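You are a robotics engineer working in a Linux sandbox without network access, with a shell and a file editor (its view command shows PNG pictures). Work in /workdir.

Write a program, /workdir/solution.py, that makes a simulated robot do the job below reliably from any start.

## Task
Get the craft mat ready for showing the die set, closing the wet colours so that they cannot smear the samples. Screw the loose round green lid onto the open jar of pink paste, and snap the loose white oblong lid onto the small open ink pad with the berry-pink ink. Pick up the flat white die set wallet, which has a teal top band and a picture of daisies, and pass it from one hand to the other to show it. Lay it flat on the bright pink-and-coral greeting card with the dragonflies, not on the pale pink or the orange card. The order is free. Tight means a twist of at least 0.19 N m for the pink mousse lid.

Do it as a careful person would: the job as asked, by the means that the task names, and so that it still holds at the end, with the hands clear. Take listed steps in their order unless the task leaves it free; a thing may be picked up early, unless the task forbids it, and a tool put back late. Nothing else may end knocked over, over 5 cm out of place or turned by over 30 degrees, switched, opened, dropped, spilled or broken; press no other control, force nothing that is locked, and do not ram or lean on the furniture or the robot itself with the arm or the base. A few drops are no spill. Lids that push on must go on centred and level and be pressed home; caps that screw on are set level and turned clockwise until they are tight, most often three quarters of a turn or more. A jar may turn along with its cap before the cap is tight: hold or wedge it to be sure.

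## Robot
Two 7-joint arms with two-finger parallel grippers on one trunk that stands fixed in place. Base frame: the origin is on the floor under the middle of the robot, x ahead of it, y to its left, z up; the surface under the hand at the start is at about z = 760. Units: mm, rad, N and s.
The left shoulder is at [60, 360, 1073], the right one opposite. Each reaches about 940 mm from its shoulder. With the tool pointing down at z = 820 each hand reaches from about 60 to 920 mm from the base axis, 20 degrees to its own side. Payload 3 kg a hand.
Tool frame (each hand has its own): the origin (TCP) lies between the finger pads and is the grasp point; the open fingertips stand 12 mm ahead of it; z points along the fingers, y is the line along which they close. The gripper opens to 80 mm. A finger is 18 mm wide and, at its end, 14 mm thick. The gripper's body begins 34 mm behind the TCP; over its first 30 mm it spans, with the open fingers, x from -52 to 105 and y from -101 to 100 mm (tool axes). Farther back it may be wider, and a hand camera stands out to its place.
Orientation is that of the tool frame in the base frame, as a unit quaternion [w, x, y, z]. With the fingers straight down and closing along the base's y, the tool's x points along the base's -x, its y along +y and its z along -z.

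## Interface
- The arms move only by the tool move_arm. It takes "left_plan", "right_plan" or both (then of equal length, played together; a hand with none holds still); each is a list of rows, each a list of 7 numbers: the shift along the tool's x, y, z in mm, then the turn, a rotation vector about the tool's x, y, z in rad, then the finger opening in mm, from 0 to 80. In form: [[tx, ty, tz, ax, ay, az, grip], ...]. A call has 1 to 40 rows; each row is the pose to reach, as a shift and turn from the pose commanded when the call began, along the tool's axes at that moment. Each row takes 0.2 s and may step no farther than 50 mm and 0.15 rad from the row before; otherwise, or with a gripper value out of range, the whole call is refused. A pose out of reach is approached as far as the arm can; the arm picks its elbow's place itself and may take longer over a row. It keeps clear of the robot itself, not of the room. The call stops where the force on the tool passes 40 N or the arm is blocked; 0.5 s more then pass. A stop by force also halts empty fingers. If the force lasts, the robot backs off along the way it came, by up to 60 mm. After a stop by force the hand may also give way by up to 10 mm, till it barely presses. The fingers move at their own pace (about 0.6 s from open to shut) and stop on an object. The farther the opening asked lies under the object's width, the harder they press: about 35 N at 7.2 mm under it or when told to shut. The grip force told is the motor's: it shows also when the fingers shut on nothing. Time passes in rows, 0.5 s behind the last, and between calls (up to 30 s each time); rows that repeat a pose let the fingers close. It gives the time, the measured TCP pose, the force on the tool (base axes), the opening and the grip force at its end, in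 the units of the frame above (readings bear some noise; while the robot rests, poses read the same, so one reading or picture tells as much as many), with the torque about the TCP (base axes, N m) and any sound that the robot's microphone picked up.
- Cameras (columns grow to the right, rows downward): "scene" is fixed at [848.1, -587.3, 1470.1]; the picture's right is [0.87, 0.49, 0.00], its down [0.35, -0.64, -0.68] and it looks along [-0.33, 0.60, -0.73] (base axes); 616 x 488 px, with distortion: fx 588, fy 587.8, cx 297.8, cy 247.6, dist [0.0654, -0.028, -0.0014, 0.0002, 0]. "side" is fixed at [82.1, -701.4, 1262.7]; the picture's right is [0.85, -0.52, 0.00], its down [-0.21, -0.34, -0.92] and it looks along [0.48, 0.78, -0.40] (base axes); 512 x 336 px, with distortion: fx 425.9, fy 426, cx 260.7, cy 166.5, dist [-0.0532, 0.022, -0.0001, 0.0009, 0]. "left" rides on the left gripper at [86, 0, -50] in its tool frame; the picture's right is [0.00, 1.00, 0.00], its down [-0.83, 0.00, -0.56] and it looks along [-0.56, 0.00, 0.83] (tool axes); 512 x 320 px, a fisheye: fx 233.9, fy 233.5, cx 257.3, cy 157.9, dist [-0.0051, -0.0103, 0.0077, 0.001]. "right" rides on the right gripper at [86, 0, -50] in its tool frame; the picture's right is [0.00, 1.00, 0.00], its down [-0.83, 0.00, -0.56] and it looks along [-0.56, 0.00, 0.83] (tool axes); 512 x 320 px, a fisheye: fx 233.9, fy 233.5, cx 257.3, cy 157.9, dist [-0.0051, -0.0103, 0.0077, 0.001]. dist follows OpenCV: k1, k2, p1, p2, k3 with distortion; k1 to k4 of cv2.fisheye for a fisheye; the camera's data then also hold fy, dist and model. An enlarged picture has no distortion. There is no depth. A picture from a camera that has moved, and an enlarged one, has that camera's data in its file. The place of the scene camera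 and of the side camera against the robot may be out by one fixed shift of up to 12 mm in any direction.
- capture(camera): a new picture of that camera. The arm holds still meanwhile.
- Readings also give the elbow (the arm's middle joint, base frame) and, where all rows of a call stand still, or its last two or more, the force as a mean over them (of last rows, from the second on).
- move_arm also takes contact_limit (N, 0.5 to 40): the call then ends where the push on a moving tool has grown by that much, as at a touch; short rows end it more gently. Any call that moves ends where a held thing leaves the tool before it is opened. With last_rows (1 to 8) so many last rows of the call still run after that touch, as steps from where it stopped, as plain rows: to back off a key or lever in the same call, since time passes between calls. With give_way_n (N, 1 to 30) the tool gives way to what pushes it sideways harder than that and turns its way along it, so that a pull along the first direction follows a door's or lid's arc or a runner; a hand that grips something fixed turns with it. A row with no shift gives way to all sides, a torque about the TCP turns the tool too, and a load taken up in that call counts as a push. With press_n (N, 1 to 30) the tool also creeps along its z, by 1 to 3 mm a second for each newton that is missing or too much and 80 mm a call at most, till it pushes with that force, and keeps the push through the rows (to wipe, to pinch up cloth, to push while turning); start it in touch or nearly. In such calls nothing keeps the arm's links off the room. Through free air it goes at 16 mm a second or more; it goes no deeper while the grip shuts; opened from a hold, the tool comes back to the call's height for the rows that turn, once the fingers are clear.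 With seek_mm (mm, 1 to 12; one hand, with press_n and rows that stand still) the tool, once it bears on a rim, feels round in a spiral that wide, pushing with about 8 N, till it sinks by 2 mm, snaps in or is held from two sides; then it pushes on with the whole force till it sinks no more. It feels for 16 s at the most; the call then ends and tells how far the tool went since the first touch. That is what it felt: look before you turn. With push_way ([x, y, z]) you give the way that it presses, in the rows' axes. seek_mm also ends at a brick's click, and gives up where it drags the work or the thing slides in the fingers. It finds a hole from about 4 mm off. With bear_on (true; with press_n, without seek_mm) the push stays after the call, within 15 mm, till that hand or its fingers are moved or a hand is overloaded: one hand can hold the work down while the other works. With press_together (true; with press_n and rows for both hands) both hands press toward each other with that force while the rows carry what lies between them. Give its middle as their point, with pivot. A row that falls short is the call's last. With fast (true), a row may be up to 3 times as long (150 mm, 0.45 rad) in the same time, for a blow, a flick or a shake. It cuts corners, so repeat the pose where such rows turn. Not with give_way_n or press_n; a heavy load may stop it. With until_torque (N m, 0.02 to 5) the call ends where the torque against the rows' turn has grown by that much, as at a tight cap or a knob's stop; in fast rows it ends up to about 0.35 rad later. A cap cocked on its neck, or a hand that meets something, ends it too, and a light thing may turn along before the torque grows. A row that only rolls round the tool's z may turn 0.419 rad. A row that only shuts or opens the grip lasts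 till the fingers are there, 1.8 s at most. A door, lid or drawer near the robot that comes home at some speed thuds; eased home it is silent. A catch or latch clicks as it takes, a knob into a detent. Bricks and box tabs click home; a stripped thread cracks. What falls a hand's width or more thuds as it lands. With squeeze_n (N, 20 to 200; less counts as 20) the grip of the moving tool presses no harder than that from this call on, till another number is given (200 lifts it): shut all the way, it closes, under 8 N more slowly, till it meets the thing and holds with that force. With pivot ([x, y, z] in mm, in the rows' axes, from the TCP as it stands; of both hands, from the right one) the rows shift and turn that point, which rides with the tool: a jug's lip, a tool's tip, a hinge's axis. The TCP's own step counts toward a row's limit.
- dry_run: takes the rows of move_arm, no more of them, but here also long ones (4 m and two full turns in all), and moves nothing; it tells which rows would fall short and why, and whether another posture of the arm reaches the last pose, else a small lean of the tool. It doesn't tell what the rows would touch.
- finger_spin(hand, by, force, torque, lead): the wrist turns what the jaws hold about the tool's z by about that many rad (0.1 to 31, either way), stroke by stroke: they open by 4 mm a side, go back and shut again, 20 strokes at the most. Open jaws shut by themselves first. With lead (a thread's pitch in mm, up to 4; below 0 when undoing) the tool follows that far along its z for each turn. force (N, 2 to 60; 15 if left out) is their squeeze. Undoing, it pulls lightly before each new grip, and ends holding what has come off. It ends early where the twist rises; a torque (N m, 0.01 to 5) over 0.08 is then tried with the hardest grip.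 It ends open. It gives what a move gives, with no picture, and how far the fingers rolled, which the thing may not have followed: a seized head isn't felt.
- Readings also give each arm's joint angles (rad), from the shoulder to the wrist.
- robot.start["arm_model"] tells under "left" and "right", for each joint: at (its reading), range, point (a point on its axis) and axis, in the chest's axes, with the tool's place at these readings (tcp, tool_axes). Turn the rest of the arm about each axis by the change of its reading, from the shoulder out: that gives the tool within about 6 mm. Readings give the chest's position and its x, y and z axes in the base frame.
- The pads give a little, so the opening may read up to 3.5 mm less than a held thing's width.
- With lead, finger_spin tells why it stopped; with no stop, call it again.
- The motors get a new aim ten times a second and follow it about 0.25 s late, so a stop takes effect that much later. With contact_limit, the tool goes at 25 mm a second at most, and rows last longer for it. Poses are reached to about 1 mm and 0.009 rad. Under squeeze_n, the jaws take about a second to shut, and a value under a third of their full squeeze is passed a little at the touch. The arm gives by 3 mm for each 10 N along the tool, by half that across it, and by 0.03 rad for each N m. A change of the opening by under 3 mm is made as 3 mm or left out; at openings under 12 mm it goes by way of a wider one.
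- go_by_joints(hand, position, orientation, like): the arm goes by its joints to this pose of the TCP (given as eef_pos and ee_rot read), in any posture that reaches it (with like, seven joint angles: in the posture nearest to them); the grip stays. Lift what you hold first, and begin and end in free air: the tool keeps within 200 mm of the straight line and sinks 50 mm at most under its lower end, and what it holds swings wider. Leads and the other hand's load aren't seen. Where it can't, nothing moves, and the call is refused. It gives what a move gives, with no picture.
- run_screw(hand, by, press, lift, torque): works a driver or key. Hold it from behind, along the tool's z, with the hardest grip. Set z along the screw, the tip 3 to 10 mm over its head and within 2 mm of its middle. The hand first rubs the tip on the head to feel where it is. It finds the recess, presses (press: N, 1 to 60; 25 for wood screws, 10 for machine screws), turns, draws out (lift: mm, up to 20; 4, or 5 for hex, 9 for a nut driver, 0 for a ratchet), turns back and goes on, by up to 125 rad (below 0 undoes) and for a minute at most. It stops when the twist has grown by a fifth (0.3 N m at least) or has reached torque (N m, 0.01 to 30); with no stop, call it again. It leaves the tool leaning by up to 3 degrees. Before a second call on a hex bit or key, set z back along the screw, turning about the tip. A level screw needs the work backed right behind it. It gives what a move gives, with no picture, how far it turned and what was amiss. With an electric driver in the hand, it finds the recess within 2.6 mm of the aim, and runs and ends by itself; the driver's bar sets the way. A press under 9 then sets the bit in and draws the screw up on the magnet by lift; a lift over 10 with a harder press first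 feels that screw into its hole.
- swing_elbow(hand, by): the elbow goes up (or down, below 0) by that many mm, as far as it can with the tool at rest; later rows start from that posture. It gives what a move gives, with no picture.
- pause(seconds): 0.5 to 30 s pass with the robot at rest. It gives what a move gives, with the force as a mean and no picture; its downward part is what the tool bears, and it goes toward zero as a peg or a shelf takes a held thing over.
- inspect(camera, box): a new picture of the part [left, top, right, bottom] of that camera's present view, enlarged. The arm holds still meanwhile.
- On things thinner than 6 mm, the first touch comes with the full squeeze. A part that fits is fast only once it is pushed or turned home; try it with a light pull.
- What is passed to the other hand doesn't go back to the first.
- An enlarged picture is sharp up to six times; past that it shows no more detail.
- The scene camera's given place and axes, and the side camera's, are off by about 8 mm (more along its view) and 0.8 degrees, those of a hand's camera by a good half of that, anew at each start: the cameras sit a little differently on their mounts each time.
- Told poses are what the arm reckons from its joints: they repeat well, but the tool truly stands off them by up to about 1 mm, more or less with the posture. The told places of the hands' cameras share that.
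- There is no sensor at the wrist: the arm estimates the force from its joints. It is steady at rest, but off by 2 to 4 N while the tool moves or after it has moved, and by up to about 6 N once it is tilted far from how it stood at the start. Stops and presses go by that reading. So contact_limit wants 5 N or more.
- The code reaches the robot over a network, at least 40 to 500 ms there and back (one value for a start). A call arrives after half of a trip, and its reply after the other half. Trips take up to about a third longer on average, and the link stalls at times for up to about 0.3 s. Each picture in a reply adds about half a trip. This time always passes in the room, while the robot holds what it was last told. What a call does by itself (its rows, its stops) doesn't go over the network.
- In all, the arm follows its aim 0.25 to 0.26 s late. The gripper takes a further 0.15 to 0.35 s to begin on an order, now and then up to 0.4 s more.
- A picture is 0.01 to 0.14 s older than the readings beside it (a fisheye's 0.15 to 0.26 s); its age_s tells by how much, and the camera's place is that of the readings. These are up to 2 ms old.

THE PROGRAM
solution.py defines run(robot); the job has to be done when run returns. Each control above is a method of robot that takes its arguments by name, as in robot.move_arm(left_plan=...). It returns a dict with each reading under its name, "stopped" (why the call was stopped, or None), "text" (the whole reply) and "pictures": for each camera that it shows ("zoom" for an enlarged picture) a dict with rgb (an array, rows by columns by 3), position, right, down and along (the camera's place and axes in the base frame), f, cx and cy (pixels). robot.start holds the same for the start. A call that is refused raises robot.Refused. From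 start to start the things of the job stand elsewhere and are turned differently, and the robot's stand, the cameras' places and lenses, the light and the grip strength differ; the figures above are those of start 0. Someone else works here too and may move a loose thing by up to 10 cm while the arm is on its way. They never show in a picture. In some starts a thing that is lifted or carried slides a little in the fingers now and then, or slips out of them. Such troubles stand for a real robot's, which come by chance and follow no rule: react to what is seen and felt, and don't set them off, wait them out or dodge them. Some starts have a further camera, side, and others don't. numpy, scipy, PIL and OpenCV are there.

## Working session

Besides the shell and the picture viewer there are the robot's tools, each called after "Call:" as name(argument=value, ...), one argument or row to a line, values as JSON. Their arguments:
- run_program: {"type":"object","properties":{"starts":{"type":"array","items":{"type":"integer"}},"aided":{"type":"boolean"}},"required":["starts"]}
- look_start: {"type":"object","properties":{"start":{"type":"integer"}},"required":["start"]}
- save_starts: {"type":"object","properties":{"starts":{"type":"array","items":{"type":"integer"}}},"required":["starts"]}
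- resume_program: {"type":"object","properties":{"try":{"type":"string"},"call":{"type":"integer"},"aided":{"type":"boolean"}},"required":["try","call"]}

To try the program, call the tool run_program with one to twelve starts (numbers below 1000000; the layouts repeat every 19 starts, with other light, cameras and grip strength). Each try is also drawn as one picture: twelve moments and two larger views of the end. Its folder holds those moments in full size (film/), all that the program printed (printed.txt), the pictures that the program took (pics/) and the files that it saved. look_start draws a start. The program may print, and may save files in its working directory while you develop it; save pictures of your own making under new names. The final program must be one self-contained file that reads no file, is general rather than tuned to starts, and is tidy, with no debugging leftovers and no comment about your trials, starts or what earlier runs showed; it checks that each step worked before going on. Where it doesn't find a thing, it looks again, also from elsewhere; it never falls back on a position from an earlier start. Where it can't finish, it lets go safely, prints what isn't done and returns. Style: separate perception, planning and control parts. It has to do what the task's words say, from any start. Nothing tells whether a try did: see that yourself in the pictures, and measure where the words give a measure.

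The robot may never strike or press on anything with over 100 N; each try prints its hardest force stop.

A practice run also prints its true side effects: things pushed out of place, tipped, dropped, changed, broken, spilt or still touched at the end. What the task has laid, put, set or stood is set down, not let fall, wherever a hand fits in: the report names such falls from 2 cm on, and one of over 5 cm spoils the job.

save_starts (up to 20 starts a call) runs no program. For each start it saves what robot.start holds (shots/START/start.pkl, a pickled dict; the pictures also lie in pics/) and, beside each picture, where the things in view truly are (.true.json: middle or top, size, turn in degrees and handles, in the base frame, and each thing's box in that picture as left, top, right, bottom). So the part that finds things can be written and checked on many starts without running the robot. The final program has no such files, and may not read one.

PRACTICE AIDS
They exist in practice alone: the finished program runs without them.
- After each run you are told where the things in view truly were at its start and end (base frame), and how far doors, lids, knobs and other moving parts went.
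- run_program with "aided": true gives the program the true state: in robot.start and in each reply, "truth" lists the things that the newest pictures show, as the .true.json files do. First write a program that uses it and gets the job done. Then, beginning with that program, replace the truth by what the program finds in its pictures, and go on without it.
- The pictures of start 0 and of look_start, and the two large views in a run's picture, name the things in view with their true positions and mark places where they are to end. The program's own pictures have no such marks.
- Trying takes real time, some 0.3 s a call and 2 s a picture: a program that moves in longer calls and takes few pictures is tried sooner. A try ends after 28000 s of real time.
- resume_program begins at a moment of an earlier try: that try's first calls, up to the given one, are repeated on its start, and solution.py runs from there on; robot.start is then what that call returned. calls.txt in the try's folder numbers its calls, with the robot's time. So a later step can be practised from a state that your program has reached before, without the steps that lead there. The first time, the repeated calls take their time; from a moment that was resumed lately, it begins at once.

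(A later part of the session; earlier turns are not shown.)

```bash
cd /workdir; wc -l src/*.py; cat dev/sum.sh; bash dev/sum.sh runs/025_*; cat dev/faults2.py
```

```text
  117 src/a_geometry.py
  308 src/b_perception.py
   82 src/c_things.py
   66 src/d_relief.py
   68 src/e_arm.py
  198 src/f_plan.py
  150 src/g_hand.py
  358 src/h_job.py
 1347 total
#!/bin/bash
# short summary of logged runs
for d in "$@"; do echo "== $d"; grep -hE "INJECT|TROUBLE|REFUSED|MOVED|SEAT|LAID|END|thud|left the tool" $d/log.txt | cut -c1-190; grep -h " LID" $d/log.txt | tail -1 | cut -c1-120; grep -c snap $d/log.txt; done
== runs/025_start223
 34   66.9 INJECT drop <[595.5 -88.2 889.8] yaw 42.4 tilt 155.0>
 36   70.9 TROUBLE close_jar the right arm lost it
 70  135.4 MOVED green lid <[593.7 -69.  788.2] yaw -2.9 tilt 0.0> <[594.7 -70.7 786.7] yaw -5.9 tilt 12.9>
 94  163.4 SEAT green lid [-0.43  0.05  6.5 ] 0.13388737601042283
234  404.0 END 313
232  396.6 LID [ 1.14 -0.05  3.63] sunk 2.9 twist 0.27
0
== runs/025_start225
 35   79.2 INJECT drop <[ 745.7 -143.8  866.6] yaw 44.4 tilt 154.8>
 37   83.7 TROUBLE close_jar the right arm lost it
 71  154.0 MOVED green lid <[ 745.7 -143.2  790.6] yaw -4.3 tilt 0.0> <[ 746.3 -141.1  795.5] yaw 164.5 tilt 17.4>
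 76  159.7 MOVED green lid <[ 746.3 -141.1  795.5] yaw 164.5 tilt 17.4> <[ 743.7 -144.5  797. ] yaw 166.6 tilt 35.1>
101  197.2 SEAT green lid [0.06 0.36 6.98] 0.2890320006537275
134  258.4 TROUBLE close_jar the right arm cannot reach its goal
140  267.6 TROUBLE recover the right arm cannot reach its goal
151  287.2 TROUBLE close_jar the right arm cannot reach its goal
158  298.0 TROUBLE let_go the right arm cannot reach its goal
169  317.7 TROUBLE close_jar the right arm cannot reach its goal
176  327.8 TROUBLE recover the right arm cannot reach its goal
187  347.2 TROUBLE close_jar the right arm cannot reach its goal
194  357.7 TROUBLE recover the right arm cannot reach its goal
205  377.9 TROUBLE close_jar the right arm cannot reach its goal
213  389.2 TROUBLE let_go the right arm cannot reach its goal
216  392.6 TROUBLE park the right arm cannot reach its goal
216  392.6 END 291
197  359.4 LID [-0.96  6.44  6.22] sunk 0.8 twist 0.0
0
== runs/025_start226
 40   72.5 INJECT drop <[818.  -81.3 855.6] yaw 45.1 tilt 155.1>
 42   75.9 TROUBLE close_jar the right arm lost it
 76  137.3 SEAT green lid [0.18 0.46 7.5 ] 0.10934356787226023
177  308.0 END 237
174  299.8 LID [0.69 1.16 4.32] sunk 3.2 twist 0.27
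0
== runs/025_start227
 42   78.6 INJECT drop <[ 816.2 -128.1  863.8] yaw 43.1 tilt 155.2>
 44   82.5 TROUBLE close_jar the right arm lost it
 77  150.5 MOVED green lid <[ 809.9 -134.7  802.1] yaw 0.7 tilt 0.0> None
107  200.1 TROUBLE close_jar the right arm cannot reach its goal
118  214.9 TROUBLE close_jar the right arm cannot reach its goal
129  228.9 TROUBLE close_jar the right arm cannot reach its goal
140  243.6 TROUBLE close_jar the right arm cannot reach its goal
150  256.9 TROUBLE close_jar the right arm cannot reach its goal
157  269.5 END 206
0
== runs/025_start228
 36   70.0 INJECT drop <[ 734.7 -222.4  865.4] yaw 22.4 tilt 155.0>
 38   73.7 TROUBLE close_jar the right arm lost it
 92  160.1 SEAT green lid [0.34 0.93 7.56] 0.18436381444356995
193  319.8 END 258
191  313.1 LID [ 1.68 -0.34  4.22] sunk 3.3 twist 0.2
0
== runs/025_start229
 41   74.9 INJECT drop <[ 588.7 -106.6  831. ] yaw -66.0 tilt 179.6>
 43   79.1 TROUBLE close_ink_pad the right arm lost it
 77  149.6 SEAT white lid [0.38 0.13 6.85] 0.25722662826308007
 86  161.7 SEAT white lid [1.22 1.06 5.67] 0.18306803860750562
 88  167.2 END 155
1
== runs/025_start230
 40   66.4 INJECT drop <[ 523.3 -122.4  840.1] yaw -65.7 tilt 179.9>
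 42   69.5 TROUBLE close_ink_pad the right arm lost it
 77  122.4 MOVED white lid <[ 522.4 -119.8  777.2] yaw 24.0 tilt 0.0> <[ 527.4 -121.4  777.3] yaw 113.8 tilt 0.1>
 83  134.4 MOVED white lid <[ 527.4 -121.4  777.3] yaw 113.8 tilt 0.1> <[ 522.6 -120.4  777.9] yaw 23.8 tilt 0.2>
 87  141.2 TROUBLE close_ink_pad the right arm cannot reach its goal
 97  158.8 MOVED white lid <[ 522.6 -120.4  777.9] yaw 23.8 tilt 0.2> <[ 527.2 -121.   778. ] yaw 113.8 tilt 0.3>
101  166.8 TROUBLE close_ink_pad the right arm cannot reach its goal
111  184.3 MOVED white lid <[ 527.2 -121.   778. ] yaw 113.8 tilt 0.3> <[ 522.4 -120.5  777.8] yaw 23.8 tilt 0.4>
115  191.1 TROUBLE close_ink_pad the right arm cannot reach its goal
125  208.8 MOVED white lid <[ 522.4 -120.5  777.8] yaw 23.8 tilt 0.4> <[ 527.5 -121.4  777.9] yaw 113.8 tilt 0.2>
129  216.2 TROUBLE close_ink_pad the right arm cannot reach its goal
139  234.9 MOVED white lid <[ 527.5 -121.4  777.9] yaw 113.8 tilt 0.2> <[ 522.7 -120.5  777.9] yaw 23.8 tilt 0.4>
143  241.7 TROUBLE close_ink_pad the right arm cannot reach its goal
150  254.8 END 187
0
== runs/025_start231
 25   32.4 INJECT shift PAD_LID <[ 460.3 -239.6  771. ] yaw 30.1 tilt 0.0>
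 25   32.4 INJECT shift JAR_LID <[ 359.8 -130.   773.7] yaw 0.1 tilt 0.0>
 25   32.4 INJECT shift INK_PAD <[479.9 -86.8 774.4] yaw -0.8 tilt 0.0>
 25   32.4 INJECT shift JAR <[ 742.  -313.9  797.3] yaw 0.1 tilt 0.0>
 25   32.4 INJECT shift WALLET <[384.1 100.  850.1] yaw 5.0 tilt 0.0>
 25   32.4 INJECT shift CARD <[595.7 176.9 770.7] yaw 25.2 tilt 0.0>
 28   53.6 MOVED white lid <[ 460.3 -239.6  771. ] yaw 30.1 tilt 0.0> None
 44   74.7 MOVED open ink pad <[479.9 -86.8 774.4] yaw -0.8 tilt 0.0> None
 51   81.8 MOVED open ink pad <[600.2  57.1 778.2] yaw 97.2 tilt 0.0> <[668.6 129.6 777.6] yaw -90.4 tilt 0.0>
 57   90.6 MOVED open ink pad <[668.6 129.6 777.6] yaw -90.4 tilt 0.0> <[680.1 131.5 778.8] yaw -84.9 tilt 0.0>
112  140.3 TROUBLE close_ink_pad the white lid does not go over the rim
146  173.8 MOVED white lid <[681.8 132.6 785.8] yaw 95.7 tilt 0.0> <[719.6 148.7 789.6] yaw 6.2 tilt 2.8>
150  178.1 TROUBLE close_ink_pad the right arm cannot reach its goal
160  188.6 TROUBLE close_ink_pad the white lid is out of reach
170  199.3 TROUBLE close_ink_pad the white lid is out of reach
177  207.1 TROUBLE close_ink_pad the white lid is out of reach
181  212.3 TROUBLE close_ink_pad the white lid is out of reach
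189  224.9 MOVED green lid <[ 359.8 -130.   773.7] yaw 0.1 tilt 0.0> <[400.6 -50.6 773.6] yaw 0.1 tilt 0.2>
203  242.3 MOVED open jar <[ 742.  -313.9  797.3] yaw 0.1 tilt 0.0> None
221  258.0 SEAT green lid [ 1.16 -0.71  6.8 ] 0.3615951052908616
328  427.0 TROUBLE show_wallet the wallet has moved
401  542.8 LAID <[647.4  89.3 784.2] yaw 5.0 tilt 8.8> <[646.1  98.1 775.4] yaw -174.6 tilt 0.0>
401  542.8 TROUBLE show_wallet the wallet lies where the fingers cannot get it
410  553.8 LAID <[647.   90.  785.1] yaw 5.0 tilt 8.8> <[646.1  98.1 775.4] yaw -174.6 tilt 0.0>
410  553.8 TROUBLE show_wallet the wallet lies where the fingers cannot get it
418  563.9 LAID <[647.   89.6 784.5] yaw 4.9 tilt 8.7> <[646.1  98.1 775.4] yaw -174.6 tilt 0.0>
418  563.9 TROUBLE show_wallet the wallet lies where the fingers cannot get it
426  573.9 LAID <[647.1  89.8 784.6] yaw 5.1 tilt 8.8> <[646.1  98.1 775.4] yaw -174.6 tilt 0.0>
426  573.9 TROUBLE show_wallet the wallet lies where the fingers cannot get it
434  584.1 LAID <[647.3  89.9 783.7] yaw 5.0 tilt 9.6> <[646.1  98.1 775.4] yaw -174.6 tilt 0.0>
434  584.1 TROUBLE show_wallet the wallet lies where the fingers cannot get it
439  592.0 END 486
321  415.4 LID [1.41 1.94 4.04] sunk 2.8 twist 0.21
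0
== runs/025_start232
 25   37.9 INJECT shift PAD_LID <[430.9 -94.8 770.5] yaw -14.7 tilt 0.0>
 25   37.9 INJECT shift JAR_LID <[520.1 -59.9 773.1] yaw 0.0 tilt 0.0>
 25   37.9 INJECT shift INK_PAD <[615.3 -86.9 773.8] yaw 39.0 tilt 0.0>
 25   37.9 INJECT shift JAR <[809.  -73.2 795.9] yaw -0.0 tilt 0.0>
 25   37.9 INJECT shift WALLET <[393.1 100.8 851.2] yaw -10.1 tilt 0.0>
 25   37.9 INJECT shift CARD <[725.3 128.  770. ] yaw -4.7 tilt 0.0>
 29   57.0 MOVED white lid <[430.9 -94.8 770.5] yaw -14.7 tilt 0.0> <[ 449.9 -119.1  771.5] yaw 0.1 tilt 0.0>
 43   74.9 MOVED open ink pad <[615.3 -86.9 773.8] yaw 39.0 tilt 0.0> <[ 589.7 -106.8  778.7] yaw -155.9 tilt 0.0>
 61   96.8 SEAT white lid [-0.22  0.06  5.65] 0.08954503287082662
 65  105.8 MOVED green lid <[520.1 -59.9 773.1] yaw 0.0 tilt 0.0> None
 81  128.4 MOVED open jar <[809.  -73.2 795.9] yaw -0.0 tilt 0.0> <[ 831.5 -101.9  803.3] yaw -0.7 tilt 0.0>
 98  145.6 SEAT green lid [0.28 0.27 6.25] 0.29014843888070624
215  352.6 TROUBLE show_wallet the wallet has moved
286  480.6 LAID <[696.  144.2 778. ] yaw 4.3 tilt 2.3> <[695.2 149.1 774.4] yaw 5.2 tilt 0.0>
287  484.0 END 364
208  339.1 LID [1.03 0.69 3.28] sunk 3.0 twist 0.2
1
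FAULTS = {
 223: dict(only='jar', drop=('JAR_LID', 'right', 3, 0.45)),
 225: dict(only='jar', drop=('JAR_LID', 'right', 4, 1.0)),
 226: dict(only='jar', drop=('JAR_LID', 'right', 5, 1.0)),
 227: dict(only='jar', drop=('JAR_LID', 'right', 5, 0.5)),
 228: dict(only='jar', drop=('JAR_LID', 'right', 4, 1.0)),
 229: dict(only='ink', drop=('PAD_LID', 'right', 5, 1.0)),
 230: dict(only='ink', drop=('PAD_LID', 'right', 5, 0.6)),
 231: dict(shift=dict(PAD_LID=(60, -70, 30), JAR_LID=(-40, -80, 0), INK_PAD=(-60, 70, -25), JAR=(-30, -90, 0), WALLET=(20, -30, 5), CARD=(-50, 80, 20))),
 232: dict(shift=dict(PAD_LID=(-20, 25, -15), JAR_LID=(70, -60, 0), INK_PAD=(25, 20, 15), JAR=(-25, 30, 0), WALLET=(-20, -80, -10), CARD=(30, -20, -10))),
}
```

```bash
cd /workdir; cat src/e_arm.py src/f_plan.py
```

```text
# ======================================================================================
# Planning: what the arm can reach
# ======================================================================================

class ArmModel:
    """An arm's kinematics, from the robot's own description of it."""

    EASY = np.array([0.0, 0.0, 0.0, 1.8, 0.0, 1.3, -0.8])  # a posture far from all joint limits

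    def __init__(self, start, side):
        model = start["arm_model"][side]
        chest = Pose(np.array(start["chest position"], float), np.transpose(start["chest axes"]))
        self.at = np.array(model["at"])
        self.low, self.high = np.transpose(model["range"]) + [[0.06], [-0.06]]
        self.points = chest.apply(model["point"])
        self.axes = np.array([unit(chest.R @ axis) for axis in model["axis"]])
        _, y, z = np.array(model["tool_axes"])
        self.tool = chest @ Pose(np.array(model["tcp"], float), axes_from(z, y))

    def forward(self, joints):
        """The tool's pose, and each joint's point and axis."""
        link, points, axes = Pose(np.zeros(3), np.eye(3)), [], []
        for point, axis, rotation in zip(self.points, self.axes, turn(self.axes * (joints - self.at)[:, None])):
            points.append(link.apply(point))
            axes.append(link.R @ axis)
            link = link @ Pose(point - rotation @ point, rotation)
        return link @ self.tool, np.array(points), np.array(axes)

    def solve(self, pose, joints):
        """The joint angles for the pose that lie near the given ones, or None."""
        for _ in range(60):
            tool, points, axes = self.forward(joints)
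            error = np.concatenate([(pose.p - tool.p) / 300, turn_vector(pose.R @ tool.R.T)])
            if np.abs(error).max() < 1e-3:
                return joints
            jacobian = np.vstack([np.cross(axes, tool.p - points).T / 300, axes.T])
            for _ in range(3):
                step = jacobian.T @ np.linalg.solve(jacobian @ jacobian.T + 1e-3 * np.eye(6), error)
                jacobian[:, ((joints <= self.low) & (step < 0)) | ((joints >= self.high) & (step > 0))] = 0
            joints = np.clip(joints + step * min(1, 0.4 / (np.abs(step).max() + 1e-9)), self.low, self.high)
        return None

    def posture(self, pose):
        """The easiest joint angles for the pose, or None."""
        found = [self.solve(pose, np.array([0.1, 0, 0, 2, 0, 1.1, roll])) for roll in (-2.8, -0.8, 1.2)]
        return min((joints for joints in found if joints is not None), default=None,
                   key=lambda joints: np.linalg.norm((joints - self.EASY) / (self.high - self.low)))

    def follows(self, path, joints=None):
        """Whether the arm can go along the poses, from these joint angles or from its easiest."""
        if joints is None:
            joints = self.posture(path[0])
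        for pose in path:
            if joints is not None:
                joints = self.solve(pose, joints)
        return joints is not None


def line(start, goal, step=40.0, long_way=False):
    """Poses from start to goal, at most step and 0.12 rad apart."""
    rotation = turn_vector(goal.R @ start.R.T)
    if long_way and np.linalg.norm(rotation) > np.pi / 2:
        rotation = rotation - 2 * np.pi * unit(rotation)
    count = int(max(np.linalg.norm(goal.p - start.p) / step, np.linalg.norm(rotation) / 0.12)) + 1
    return [Pose(start.p + (goal.p - start.p) * share, turn(rotation * share) @ start.R)
            for share in np.arange(1, count + 1) / count]


# ======================================================================================
# Planning: where to look from
# ======================================================================================

CARRY_Z = TABLE_Z + 130  # the tool passes over everything on the table at this height
TRAVEL_Z = TABLE_Z + 250  # and changes its posture at this one
SIDES = {"left": 1, "right": -1}

# The camera's place, its azimuth and the tool's lean (degrees) for the views that cover the table.
SURVEY = {"left": [(300, 200, 1130, 180, 0), (540, 330, 1100, 130, 0), (720, 170, 1100, 60, 20),
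                   (480, 60, 1120, 240, 10), (400, 150, 1140, 190, 32)],
          "right": [(330, -150, 1100, 180, 0), (560, -330, 1100, 230, 0), (780, -250, 1100, 300, 10),
                    (760, -50, 1100, 360, 25), (540, -100, 1100, 350, 32), (380, -20, 1130, 300, 30)]}


def camera_at(place, axes):
    return Pose(place - axes @ CAMERA.p, axes)


def parking(side):
    return Pose(np.array([400.0, 420.0 * SIDES[side], 1060.0]), leaning(np.pi, 0))


def survey_poses(side, number):
    """The poses for a survey; each further survey looks from somewhat different places."""
    shift = 45 * heading(2.4 * number) * min(number, 1)
    return [camera_at(np.add(place, shift), leaning(rad(azimuth), rad(lean))) for *place, azimuth, lean in SURVEY[side]]


def overviews(model, side, point):
    """Two poses that look down at a point from different ways, so that glare spoils one at most."""
    ways = rad([(110, 0), (170, 10), (140, 0), (80, 10), (40, 25)])
    choices = [leaning(azimuth * SIDES[side], lean) for azimuth, lean in ways]
    poses = [camera_at(point - 280 * (axes @ CAMERA.R)[:, 2], axes).not_below(TRAVEL_Z) for axes in choices]
    return [pose for pose in poses if model.posture(pose) is not None][:2]


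def beside(point, axes):
    """A pose whose camera sees both the point and, next to it, what the fingers hold."""
    return Pose(point + 70 * UP + 55 * np.cross(axes[:, 1], UP), axes)


# ======================================================================================
# Planning: the lids
# ======================================================================================

HAND_UNDERSIDE = np.array([(x, y, -30) for x in (-32, 0, 32) for y in range(-100, 101, 20)]
                          + [(x, y, -30) for x in (-52, 60, 85, 105) for y in (-20, 0, 20)]
                          + [(0, side * y, z) for side in (-1, 1) for y, z in ((50, 0), (66, -20))], float)
STROKE = rad(55)  # the turn of one stroke of the wrist
FINGERTIP = np.array([-7.0, 0.0, 11.0])  # between the edges with which leant fingers bear on a flat top


def lid_grip(model, relief, lid, pose, lean, wanted):
    """The grip on a lid, as deep as its floor allows, that has most room and is nearest to the wanted azimuth.
    An oblong lid is taken by its ends, which stay free even where its pad stands close beside another."""
    if pose.p[2] < TABLE_Z + lid.size[2] - 5:
        raise Trouble(f"the {lid.name} lies upside down")
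    turns = np.arange(0, 2 * np.pi, np.pi / 12) if lid is JAR_LID else pose.yaw + rad([90, -90])
    point = pose.apply((1.2 + 12 * np.cos(lean) + 9 * np.sin(lean) - lid.size[2]) * UP)
    grips = [Pose(point, tilting(pose.R[:, 2]) @ leaning(azimuth, lean)) for azimuth in turns]

    def cost(grip):
        return relief.overlap(grip.apply(HAND_UNDERSIDE)) + 200 * grip.R[2, 1] ** 2 - 12 * np.cos(grip.yaw - wanted)

    for grip in sorted(grips, key=cost):
        if model.follows([grip.not_below(CARRY_Z), grip]):
            return grip
    raise Trouble(f"the {lid.name} is out of reach")


def pad_stance(model, pad):
    """The tool's azimuth and lean over the ink pad, the way round that leaves the wrist most play."""
    for azimuth in sorted(pad.yaw + rad([90, -90]), key=np.sin):
        grip = Pose(pad.p, leaning(azimuth, 0))
        if model.follows([beside(pad.p, grip.R), grip]):
            return azimuth, 0.0
    raise Trouble("the ink pad is out of reach")


def stroke(start, point, angle, drift=np.zeros(3)):
    """Poses that turn clockwise about the upright through a point, while that drifts."""
    shares = np.linspace(0, 1, 9)[1:]
    return [start.swung(point, -share * angle * UP).shifted(share * drift) for share in shares]


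def jar_stance(model, jar):
    """The azimuth at which strokes on the jar begin, and the least lean that brings them within reach."""
    bearing = np.arctan2(*(jar.p - model.points[0])[1::-1])
    for lean, azimuth in itertools.product(rad([25, 30, 35, 40]), bearing + rad([25, 10, -10])):
        start = Pose(jar.p + 25 * UP + 10 * heading(bearing), leaning(azimuth, lean))
        if model.follows([beside(jar.p, start.R), start.raised(20), *stroke(start, start.p, STROKE)]):
            return azimuth, lean
    raise Trouble("the jar is out of reach")


def lid_home(lid, vessel, place, held):
    """Where the lid comes to rest on its open vessel, turned as little as may be from how it is held."""
    yaw = place.yaw + np.round((held.yaw - place.yaw) / vessel.period) * vessel.period if vessel.period else held.yaw
    return Pose.level(*place.p + lid.size[2] / 2 * UP, yaw)


def sits_on(lid, vessel):
    """Whether a lid's pose is centred and level on a vessel's."""
    return np.linalg.norm((lid.p - vessel.p)[:2]) < 10 and lid.tilt < rad(3) and 0 < lid.p[2] - vessel.p[2] < 10


# ======================================================================================
# Planning: the wallet
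# ======================================================================================

SHOWING_LIFT = 100.0  # how high over its rack the wallet is shown and passed
# How far inside the wallet's edge the hands hold it. In the left hand the edge has to lie on the
# finger pad's face, from where it can slide down when the wallet is laid.
BITES = {"right": 14.0, "left": 6.0}
SKID = 3.0  # how far the wallet moves on as it slides off the finger


def way_across(wallet, direction):
    """The wallet's own axis that is nearest to a direction, and its extent along and across that axis."""
    index = np.argmax(np.abs(direction @ wallet.R[:, :2]))
    return wallet.R[:, index] * np.sign(direction @ wallet.R[:, index]), WALLET.size[index], WALLET.size[1 - index]


def edge_grip(wallet, side, end=0):
    """A flat grip on the edge that faces an arm, in its middle or near an end, with the camera towards the robot."""
    inward, depth, length = way_across(wallet, -SIDES[side] * LEFT)
    normal = wallet.R[:, 2]
    point = wallet.p - normal * WALLET.size[2] / 2 - inward * (depth / 2 - BITES[side])
    point += np.cross(normal, inward) * end * (length / 2 - 32)
    return Pose(point, axes_from(inward, -SIDES[side] * normal))


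def tipped(pose, wallet, side, angle):
    """The pose swung up about the wallet's edge that is farthest from an arm."""
    inward, depth, _ = way_across(wallet, -SIDES[side] * LEFT)
    return pose.swung(wallet.p + inward * depth / 2, angle * np.cross(UP, inward))


def overhang_grip(views, wallet):
    """The flat grip for the right hand at the corner that has most room for a finger under it."""
    def room(grip):
        return room_under(views, wallet, plane_points(grip.shifted(-40 * UP), (15, 15), 3))

    grip = max((edge_grip(wallet, "right", end) for end in (-1, 1)), key=room)
    log('  room', [room(edge_grip(wallet, "right", end)) for end in (-1, 1)])  #DEV
    if room(grip) < 0.5 or wallet.p[2] < TABLE_Z + 60:
        raise Trouble("no corner of the wallet stands free")
    return grip


def laying(card, held):
    """For a wallet held in the left hand: the tool's pose that sets its far edge on the card, and the poses
    along which the lower finger, once opened, lets its near edge down. The last step is brisk, so that the
    finger leaves the wallet behind."""
    choices = [Pose.level(*card.p + 4 * UP, card.yaw + quarter * np.pi / 2) for quarter in range(4)]
    wallet = min(choices, key=lambda pose: (pose @ held.inverse()).R[1, 2])
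    inward, depth, _ = way_across(wallet, -LEFT)
    wallet = wallet.shifted(-SKID * inward)
    slope, steep = rad(37), rad(60)
    start = tipped(wallet @ held.inverse(), wallet, "left", slope)

    def near_edge(angle):
        return tipped(wallet.shifted(-inward * depth / 2), wallet, "left", angle).p

    opened = slope - np.arcsin(OPEN / 2 / depth)
    rest = start.inverse().apply(near_edge(opened))
    lowest = np.arcsin((8 + (12 - rest[2]) * np.sin(steep)) / depth)
    path = []
    for share in np.linspace(0, 1, 13)[1:]:
        axes = turn(share * (steep - slope) * np.cross(UP, inward)) @ start.R
        path.append(Pose(near_edge(opened + share * (lowest - opened)) - axes @ rest, axes))
    return start, path + [path[-1], path[-1].shifted(3 * UP - 45 * inward)]


def lies_on(wallet, card):
    return wallet.near(card, 25) and wallet.tilt < rad(7)


def dragging(model, relief, wallet, card):
    """The left tool's pose that presses on a lying wallet, if possible beside the card so that this stays
    behind, and the shift that brings the wallet to the card's middle."""
    if wallet.tilt > rad(7) or not wallet.near(card, 70):
        raise Trouble("the wallet lies where the fingers cannot get it")
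    shift = (card.p - wallet.p) * [1, 1, 0]
    spots = wallet.apply([(x, y, 12) for x in (-60, 0, 60) for y in (-40, 0, 40)])
    starts = [Pose(spot, leaning(azimuth, 0)) for spot in spots for azimuth in rad([90, 135, 180, 225])]

    def cost(start):
        hand = np.vstack([start.shifted(share * shift).apply(HAND_UNDERSIDE) for share in (0, 0.5, 1)])
        return relief.overlap(hand) + (start.p - wallet.p) @ unit(shift)

    for start in sorted(starts, key=cost):
        if model.follows([start.not_below(TRAVEL_Z), start, start.shifted(shift)]):
            return start, shift
    raise Trouble("the wallet is out of reach")
```

```bash
cd /workdir; cat src/g_hand.py src/h_job.py
```

```text
# ======================================================================================
# Control: one hand
# ======================================================================================

class Hand:
    """Moves one arm by poses in the base frame, and takes its camera's pictures."""

    def __init__(self, robot, side):
        self.robot, self.side = robot, side
        self.model = ArmModel(robot.start, side)
        self.reply = robot.start
        self.aim = self.tcp  # the pose last commanded
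        self.opening = OPEN  # the opening last commanded
        self.load, self.source = None, None  # the thing held, and the pose at which it was taken
        self.mount, self.cast = np.zeros(6), np.ones(3)

    def read(self, name):
        return np.array(self.reply[f"{self.side}_{name}"], float)

    @property
    def tcp(self):
        return Pose(self.read("eef_pos"), Rotation.from_quat(np.roll(self.read("ee_rot"), -1)).as_matrix())

    @property
    def width(self):
        return float(self.read("grip_width"))

    def heard(self, sound):
        return any(sound in text for text in self.reply["text"].splitlines() if text.startswith("heard"))

    def wait(self, seconds):
        self.reply = self.robot.pause(seconds=seconds)

    def play(self, poses, openings=None, **options):
        """Plays the poses as the rows of one call. Returns whether it ran to its end."""
        openings = np.broadcast_to(self.opening if openings is None else openings, len(poses))
        steps = [self.aim.inverse() @ pose for pose in poses]
        rows = [np.hstack([step.p, turn_vector(step.R), opening]).tolist() for step, opening in zip(steps, openings)]
        self.reply = self.robot.move_arm(**{f"{self.side}_plan": rows}, **options)
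        self.aim, self.opening = self.tcp if self.reply["stopped"] else poses[-1], float(openings[-1])
        log_call(self, poses[-1], options)  #DEV
        return not self.reply["stopped"]

    def follow(self, path, **options):
        return all(self.play(path[first:first + 20], **options) for first in range(0, len(path), 20))

    def move(self, goal, step=40.0, slack=4.0):
        """Goes straight through free air, turning the way round that the wrist allows."""
        for _ in range(3):
            if self.tcp.near(goal, 1.3, 0.012) and self.aim.near(goal, 0.3, 0.003):
                return
            joints = self.read("joint angles")
            ways = [line(self.aim, goal, step, long_way) for long_way in (False, True)]
            if not self.follow(next((way for way in ways if self.model.follows(way, joints)), ways[0])):
                raise Trouble(f"the {self.side} arm {self.reply['stopped']}")
            if not self.tcp.near(goal, 1.3, 0.012):
                self.aim = self.tcp
        if not self.tcp.near(goal, slack, slack / 100):
            raise Trouble(f"the {self.side} arm cannot reach its goal")

    def withdraw(self):
        """Draws back from what it is at, and goes up to where it may change its posture."""
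        if self.aim.p[2] < TRAVEL_Z - 40:
            self.move(self.aim.shifted(-40 * self.aim.R[:, 2]), 15, 30)
        self.move(self.aim.not_below(TRAVEL_Z), slack=80)

    def feel(self, goal, force, step=5.0):
        """Goes slowly towards the goal. Returns whether it touched something on the way."""
        return not self.follow(line(self.aim, goal, step), contact_limit=force)

    def press(self, path, force):
        """Follows the path while pushing down."""
        return self.play(path, press_n=force, push_way=(-self.aim.R.T @ UP).tolist())

    def approach(self, goal):
        """Goes to a pose near the table, over whatever stands in between."""
        if not goal.near(self.aim.raised(goal.p[2] - self.aim.p[2]), 20, 0.2):
            self.move(self.aim.not_below(CARRY_Z))
            self.move(goal.not_below(CARRY_Z), 30)
        self.move(goal, 25)

    def travel(self, goal):
        """Changes posture high over the table, to a pose over the goal."""
        self.move(self.aim.not_below(TRAVEL_Z), slack=80)
        goal = goal.not_below(TRAVEL_Z)
        joints = self.model.posture(goal)
        if joints is None:
            raise Trouble(f"the {self.side} arm cannot reach its goal")
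        quaternion = np.roll(Rotation.from_matrix(goal.R).as_quat(), 1)
        with suppress(self.robot.Refused):
            self.reply = self.robot.go_by_joints(hand=self.side, position=goal.p.tolist(),
                                                 orientation=quaternion.tolist(), like=joints.tolist())
            self.aim = self.tcp if self.reply["stopped"] else goal
            log_call(self, goal, 'joints')  #DEV
        self.move(goal)

    def park(self):
        if self.load:
            self.approach(Pose(parking(self.side).p - 100 * UP, self.aim.R))
        elif not self.aim.near(parking(self.side), 5, 0.1):
            self.travel(parking(self.side))

    def grip(self, opening, rows=1):
        """Opens or shuts the fingers, gently if it is spread over many rows."""
        self.play([self.aim] * (rows + 1), np.append(np.linspace(self.width, opening, rows + 1)[1:], opening))

    def holds(self, thing):
        """Whether the shut fingers stand as far apart as they should on this thing."""
        meant = thing.size[2] if thing is WALLET else thing.size[0]
        return max(meant - 6, 1.0) < self.width < meant + 6

    def take(self, thing, rows=1):
        self.grip(0, rows)
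        if not self.holds(thing):
            raise Trouble(f"the {self.side} hand has missed the {thing.name}")
        self.load, self.source = thing, self.aim

    def release(self, rows=1):
        self.grip(OPEN, rows)
        self.load = None

    def look(self):
        picture = self.robot.capture(camera=self.side)["pictures"][self.side]
        return View(picture, self.width, self.mount, self.cast)

    def enlarge(self, view, middle, radius):
        """A closer picture of a ball in the view that the camera has now."""
        height, width = view.rgb.shape[:2]
        half = view.focal[0] * np.arcsin(min(radius / np.linalg.norm(middle - view.camera.p), 0.9))
        pixel = np.clip(view.project(middle), 0, [width, height])
        box = np.clip([pixel - half, pixel + half], 0, [width, height]).astype(int).ravel().tolist()
        picture = self.robot.inspect(camera=self.side, box=box)["pictures"]["zoom"]
        return View(picture, self.width, self.mount, self.cast)

    def sight(self, thing, expected, half, tilt=1e-4):
        """The exact pose of a small thing near the expected one, from a plain and an enlarged picture, or None."""
        view = self.look()
        rough = find_thing([view], thing, expected, half, tilt)
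        return rough and measure_thing([self.enlarge(view, rough.p, thing.size[0] / 2 + 12)], thing, rough, tilt)

    def overview(self, thing, expected, tilt):
        """The exact pose of a large thing near the expected one, from two views high over it, or None."""
        views = []
        for pose in overviews(self.model, self.side, expected.p):
            self.travel(pose)
            views.append(self.look())
        rough = find_thing(views, thing, expected, 130, tilt) if views else None
        return rough and measure_thing(views, thing, rough, tilt)


# ======================================================================================
# Control: the job
# ======================================================================================

TIGHT = 0.19  # N m
ATTEMPTS = 6


class Job:
    """The steps of the job. Each can be called again after a Trouble, and goes on from how things stand."""

    def __init__(self, robot):
        self.left, self.right = Hand(robot, "left"), Hand(robot, "right")
        self.places = {}  # where each thing was last seen
        self.lost = set(THINGS)  # the things that have to be looked for
        self.surveys, self.views, self.relief = 0, [], None
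        self.snapped = False  # whether the ink pad's lid has been heard to snap
        self.loose_top = None  # the height of the jar's lid before it was turned
        self.held = None  # the wallet's pose in the left hand's frame, once it has been passed

    # ---- Keeping track of the things ----

    def survey(self):
        """Looks over the whole table with the empty hands for all that is lost."""
        self.views = []
        for hand, other in ((self.left, self.right), (self.right, self.left)):
            if not hand.load:
                other.park()
                self.views += self.tour(hand)
        self.surveys += 1
        self.relief = Relief(self.views)
        for thing in list(self.lost):
            self.note(thing, find_anywhere(self.views, thing))
        if WALLET not in self.lost:
            self.relief.add(WALLET, self.places[WALLET])

    def tour(self, hand):
        """One hand's views for a survey. The first ones also tell how its camera sits and sees grey."""
        views = []
        for pose in survey_poses(hand.side, self.surveys):
            if hand.model.posture(pose) is not None:
                hand.travel(pose)
                views.append(hand.look())
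        if self.surveys == 0:
            hand.mount, hand.cast = calibrate_mount(views), colour_cast([view.picture for view in views])
            log('mount', hand.side, hand.mount * [1, 1, 1, 1e3, 1e3, 1e3], hand.cast)  #DEV
        return [View(view.picture, view.opening, hand.mount, hand.cast) for view in views]

    def note(self, thing, pose):
        if pose is None:
            self.lost.add(thing)
        else:
            self.lost.discard(thing)
            self.places[thing] = pose

    def place(self, thing):
        if thing in self.lost:
            self.survey()
        if thing in self.lost:
            raise Trouble(f"the {thing.name} is not to be seen")
        return self.places[thing]

    def locate(self, thing, stance, tilt=1e-4):
        """Measures a small thing from the right hand's pose that stance gives for its place. If it is not
        there, looks for it from higher up and follows it."""
        hand = self.right
        for attempt in range(5):
            expected = self.place(thing)
            hand.approach(stance(expected).shifted(5 * attempt * heading(2.4 * attempt)))
            seen = hand.sight(thing, expected, 60, tilt)
            if seen and stance(seen).near(stance(expected), 12, 0.3):
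                self.note(thing, seen)
                return seen
            log('MOVED', thing.name, expected, seen)  #DEV
            if seen is None:
                hand.withdraw()
                seen = find_anywhere([hand.look()], thing, expected.p, 150)
            self.note(thing, seen)
        self.lost.add(thing)
        raise Trouble(f"the {thing.name} cannot be measured")

    # ---- Lids ----

    def pick_lid(self, lid, azimuth, lean):
        hand = self.right

        def grip_on(pose):
            return lid_grip(hand.model, self.relief, lid, pose, lean, azimuth)

        above = grip_on(self.place(lid))
        self.left.park()
        hand.travel(above)
        grip = grip_on(self.locate(lid, lambda pose: grip_on(pose).raised(50), 0.1))
        hand.approach(grip.raised(30))
        if hand.feel(grip, 6, 3.0):
            if not hand.tcp.near(grip, 7):
                raise Trouble(f"something is in the way at the {lid.name}")
            hand.play([hand.aim.raised(1)])
        hand.take(lid)
        hand.move(grip.raised(40), 15)

    def set_lid(self, lid, vessel, stance):
        """Brings the lid to its vessel and lowers it over the rim, with the tool as stance gives it."""
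        hand = self.right
        azimuth, lean = stance(hand.model, self.place(vessel))
        if hand.load is not lid:
            self.pick_lid(lid, azimuth, lean)
        for attempt in range(5):
            place = self.locate(vessel, lambda pose: beside(pose.p, leaning(*stance(hand.model, pose))))
            held = hand.sight(lid, Pose.level(*hand.tcp.p - 3 * UP, 0), 20, 0.1)
            if held is None:
                raise Trouble(f"the {lid.name} is not to be seen in the hand")
            home = lid_home(lid, vessel, place, held).shifted(0.5 * attempt * heading(2.4 * attempt))
            goal = home @ held.inverse() @ hand.tcp
            hand.move(goal.raised(45), 20)
            hand.move(goal.raised(14), 15)
            touched = hand.feel(goal.raised(-5), 6, 2.0)
            log('TOUCH', lid.name, touched, hand.tcp.p - goal.p)  #DEV
            if touched and hand.holds(lid) and hand.tcp.p[2] < goal.p[2] + 3.3:
                self.note(lid, home)
                return
            hand.move(hand.aim.raised(40), 15)
        raise Trouble(f"the {lid.name} does not go over the rim")

    def leave_lid(self):
        """Opens the fingers and lifts them off a lid."""
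        hand = self.right
        if hand.load:
            hand.release()
        hand.move(hand.aim.raised(30), 12)
        if hand.opening < OPEN:
            hand.release()

    def see_lid(self, lid, axes):
        return self.locate(lid, lambda pose: Pose(pose.p + 50 * UP, axes), 0.05)

    def is_seated(self, lid, vessel, stance):
        """Whether the lid is seen to sit on its vessel."""
        if self.right.load or not self.place(lid).near(self.place(vessel), 25):
            return False
        pose = self.see_lid(lid, leaning(*stance(self.right.model, self.places[vessel])))
        log('SEAT', lid.name, pose.p - self.places[vessel].p, np.degrees(pose.tilt))  #DEV
        return sits_on(pose, self.places[vessel])

    def check_seat(self, lid, vessel, stance):
        if not self.is_seated(lid, vessel, stance):
            raise Trouble(f"the {lid.name} does not sit on its place")

    def bear_on(self, point, axes, force):
        """Presses the fingertips on a lid's top, to either side of this point."""
        hand = self.right
        tip = FINGERTIP * [np.sign(axes[2, 0].round(2)), 1, 1]
        hand.grip(46)
        hand.move(Pose(point + 5 * UP - axes @ tip, axes), 15)
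        hand.press([hand.aim] * 10, force)

    def close_ink_pad(self):
        """Presses the lid home in the grip and, if it has not been heard to snap, again with the fingertips."""
        hand = self.right
        if not self.is_seated(PAD_LID, INK_PAD, pad_stance):
            self.set_lid(PAD_LID, INK_PAD, pad_stance)
            hand.press([hand.aim] * 10, 22)
            self.snapped = hand.heard("snap")
            hand.press([hand.aim] * 6, 1)
            self.leave_lid()
            self.check_seat(PAD_LID, INK_PAD, pad_stance)
        if not self.snapped:
            self.bear_on(self.places[PAD_LID].p, leaning(*pad_stance(hand.model, self.places[INK_PAD])), 30)
            self.snapped = hand.heard("snap")
            self.leave_lid()
            self.check_seat(PAD_LID, INK_PAD, pad_stance)

    def close_jar(self):
        if self.loose_top is None:
            if not self.is_seated(JAR_LID, JAR, jar_stance):
                self.set_lid(JAR_LID, JAR, jar_stance)
                self.leave_lid()
                self.check_seat(JAR_LID, JAR, jar_stance)
            self.loose_top = self.places[JAR_LID].p[2]
        self.screw_down(leaning(*jar_stance(self.right.model, self.places[JAR])))

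    def screw_down(self, axes):
        """Turns the lid under the fingertips, whose push also holds the jar against the mat, until it has
        sunk along its thread and is tight.

        The reading of the torque has an unknown offset that stays the same at rest. So a stroke's twist
        is at least what the reading falls by while the arm rests and the jar creeps out from under it.
        """
        hand, twist = self.right, 0.0
        for _ in range(15):
            lid = self.see_lid(JAR_LID, axes)
            log('LID', lid.p - self.places[JAR].p, 'sunk', round(self.loose_top - lid.p[2], 1), 'twist', round(twist, 2))  #DEV
            if twist >= TIGHT and lid.p[2] < self.loose_top - 1.2 and lid.tilt < rad(3):
                return
            self.bear_on(lid.p, axes, 30)
            homeward = np.clip((self.places[JAR].p - lid.p) * [1, 1, 0], -3, 3)
            hand.press(stroke(hand.aim, lid.p, STROKE if twist < TIGHT / 2 else STROKE / 4, homeward), 30)
            twist = hand.read("wrist_torque")[2]
            hand.wait(5)
            twist -= hand.read("wrist_torque")[2]
            self.leave_lid()
        raise Trouble(f"the {JAR_LID.name} has not been felt to come tight")

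    # ---- The wallet ----

    def check_wallet(self, hand, expected, tilt):
        """The wallet's pose, as this hand sees it from above."""
        self.note(WALLET, hand.overview(WALLET, expected, tilt))
        if WALLET in self.lost:
            raise Trouble("the wallet is not where it should be")
        return self.places[WALLET]

    def pick_wallet(self):
        """Takes the wallet by a corner that overhangs its rack, while the other hand watches from above."""
        hand = self.right
        expected = self.place(WALLET)
        flat = overhang_grip(self.views, expected)
        grip = tipped(flat, expected, "right", np.arcsin((TABLE_Z + 111 - flat.p[2]) / 135))
        self.left.park()
        hand.travel(grip.shifted(50 * AHEAD - 60 * flat.R[:, 2]))
        hand.move(grip.shifted(-60 * flat.R[:, 2]), 25)
        wallet = self.check_wallet(self.left, expected, 1e-4)
        if not wallet.near(expected, 12, 0.1):
            self.lost.add(WALLET)
            raise Trouble("the wallet has moved")
        flat, grip = (wallet @ expected.inverse() @ pose for pose in (flat, grip))
        if hand.feel(grip, 8):
            raise Trouble("something is in the way at the wallet")
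        hand.take(WALLET, 8)
        self.left.park()
        hand.move(grip.raised(30), 10)
        hand.move(flat.raised(SHOWING_LIFT), 15)
        self.note(WALLET, wallet.raised(SHOWING_LIFT))

    def pass_wallet(self):
        giver, taker = self.right, self.left
        wallet = self.check_wallet(taker, self.places[WALLET], 0.1)
        grip = edge_grip(wallet, "left")
        taker.travel(grip.shifted(120 * LEFT + 100 * UP))
        taker.move(grip.shifted(-50 * grip.R[:, 2]), 30)
        if taker.feel(grip, 8):
            raise Trouble("something is in the way at the wallet")
        taker.take(WALLET, 4)
        self.held = grip.inverse() @ wallet
        giver.release()
        giver.move(giver.aim.shifted(-100 * LEFT), 20)

    def lay_wallet(self):
        hand = self.left
        self.held = hand.tcp.inverse() @ self.check_wallet(self.right, hand.tcp @ self.held, 0.1)
        self.right.park()
        for _ in range(4):
            expected = self.place(CARD)
            hand.move(laying(expected, self.held)[0].raised(70), 20)
            self.note(CARD, find_thing([hand.look()], CARD, expected, 130))
            if CARD not in self.lost and self.places[CARD].near(expected, 10):
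                break
        self.set_wallet_down(self.place(CARD))

    def set_wallet_down(self, card):
        hand = self.left
        start, path = laying(card, self.held)
        hand.move(start.raised(20), 15)
        hand.feel(start.raised(2), 6, 3.0)
        hand.release(8)
        self.note(WALLET, card)
        hand.follow(line(hand.aim, start, 3.0) + path)
        hand.move(hand.aim.shifted(30 * LEFT + 120 * UP), 25)

    def drag_wallet(self, wallet):
        """Slides a wallet that lies flat, but off the card's middle, to there under the fingertips."""
        hand = self.left
        start, shift = dragging(hand.model, self.relief, wallet, self.place(CARD))
        hand.travel(start)
        hand.grip(30)
        hand.move(start.raised(10), 25)
        hand.press([hand.aim] * 10, 6)
        hand.press(line(hand.aim, hand.aim.shifted(shift), 8), 6)
        hand.withdraw()
        hand.release()
        self.note(WALLET, wallet.shifted(shift))

    def show_wallet(self):
        self.place(CARD)
        if self.right.load is not WALLET and self.left.load is not WALLET:
            if self.held is None or self.place(WALLET).p[2] > TABLE_Z + 60:
                self.pick_wallet()
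        if self.right.load is WALLET:
            self.pass_wallet()
        if self.left.load is WALLET:
            self.lay_wallet()
        self.right.park()
        for _ in range(3):
            wallet = self.check_wallet(self.left, self.places[WALLET], 0.05)
            log('LAID', wallet, self.places[CARD])  #DEV
            if lies_on(wallet, self.places[CARD]):
                return
            self.drag_wallet(wallet)
        raise Trouble("the wallet does not lie flat on the card")

    # ---- After a trouble ----

    def recover(self):
        """Notices what has slipped out of a hand, and gets the empty hands open and clear."""
        for hand in (self.right, self.left):
            hand.wait(1)
            if hand.load and hand.holds(hand.load):
                continue
            if hand.load:
                self.lost.add(hand.load)
            hand.release()
            hand.withdraw()

    def let_go(self):
        """Sets down what is still held: back where it was taken, or the wallet, once passed, on the card."""
        self.recover()
        hand = self.right
        if hand.load:
            self.lost.add(hand.load)
            hand.approach(hand.source.raised(20))
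            hand.feel(hand.source, 6)
            hand.release(6)
            hand.withdraw()
        if self.left.load:
            hand.park()
            self.set_wallet_down(self.places[CARD])


def attempt(robot, action):
    """Does an action. Returns what went wrong, or None."""
    try:
        action()
    except (Trouble, robot.Refused) as trouble:
        log('TROUBLE', action.__name__, trouble)  #DEV
        return str(trouble)
    return None


def run(robot):
    log_start(robot)  #DEV
    job = Job(robot)
    steps = {"snapping the lid on the ink pad": job.close_ink_pad,
             "screwing the lid tight on the jar": job.close_jar,
             "showing the wallet and laying it on the card": job.show_wallet}
    steps = only(steps)  #DEV
    for name, step in steps.items():
        for count in range(1, ATTEMPTS + 1):
            trouble = attempt(robot, step)
            if trouble is None:
                break
            attempt(robot, job.let_go if count % 3 == 0 else job.recover)
        else:
            print(f"Not done: {name} ({trouble}).")
    for hand in (job.left, job.right):
        attempt(robot, hand.park)
    log_end(robot)  #DEV
```

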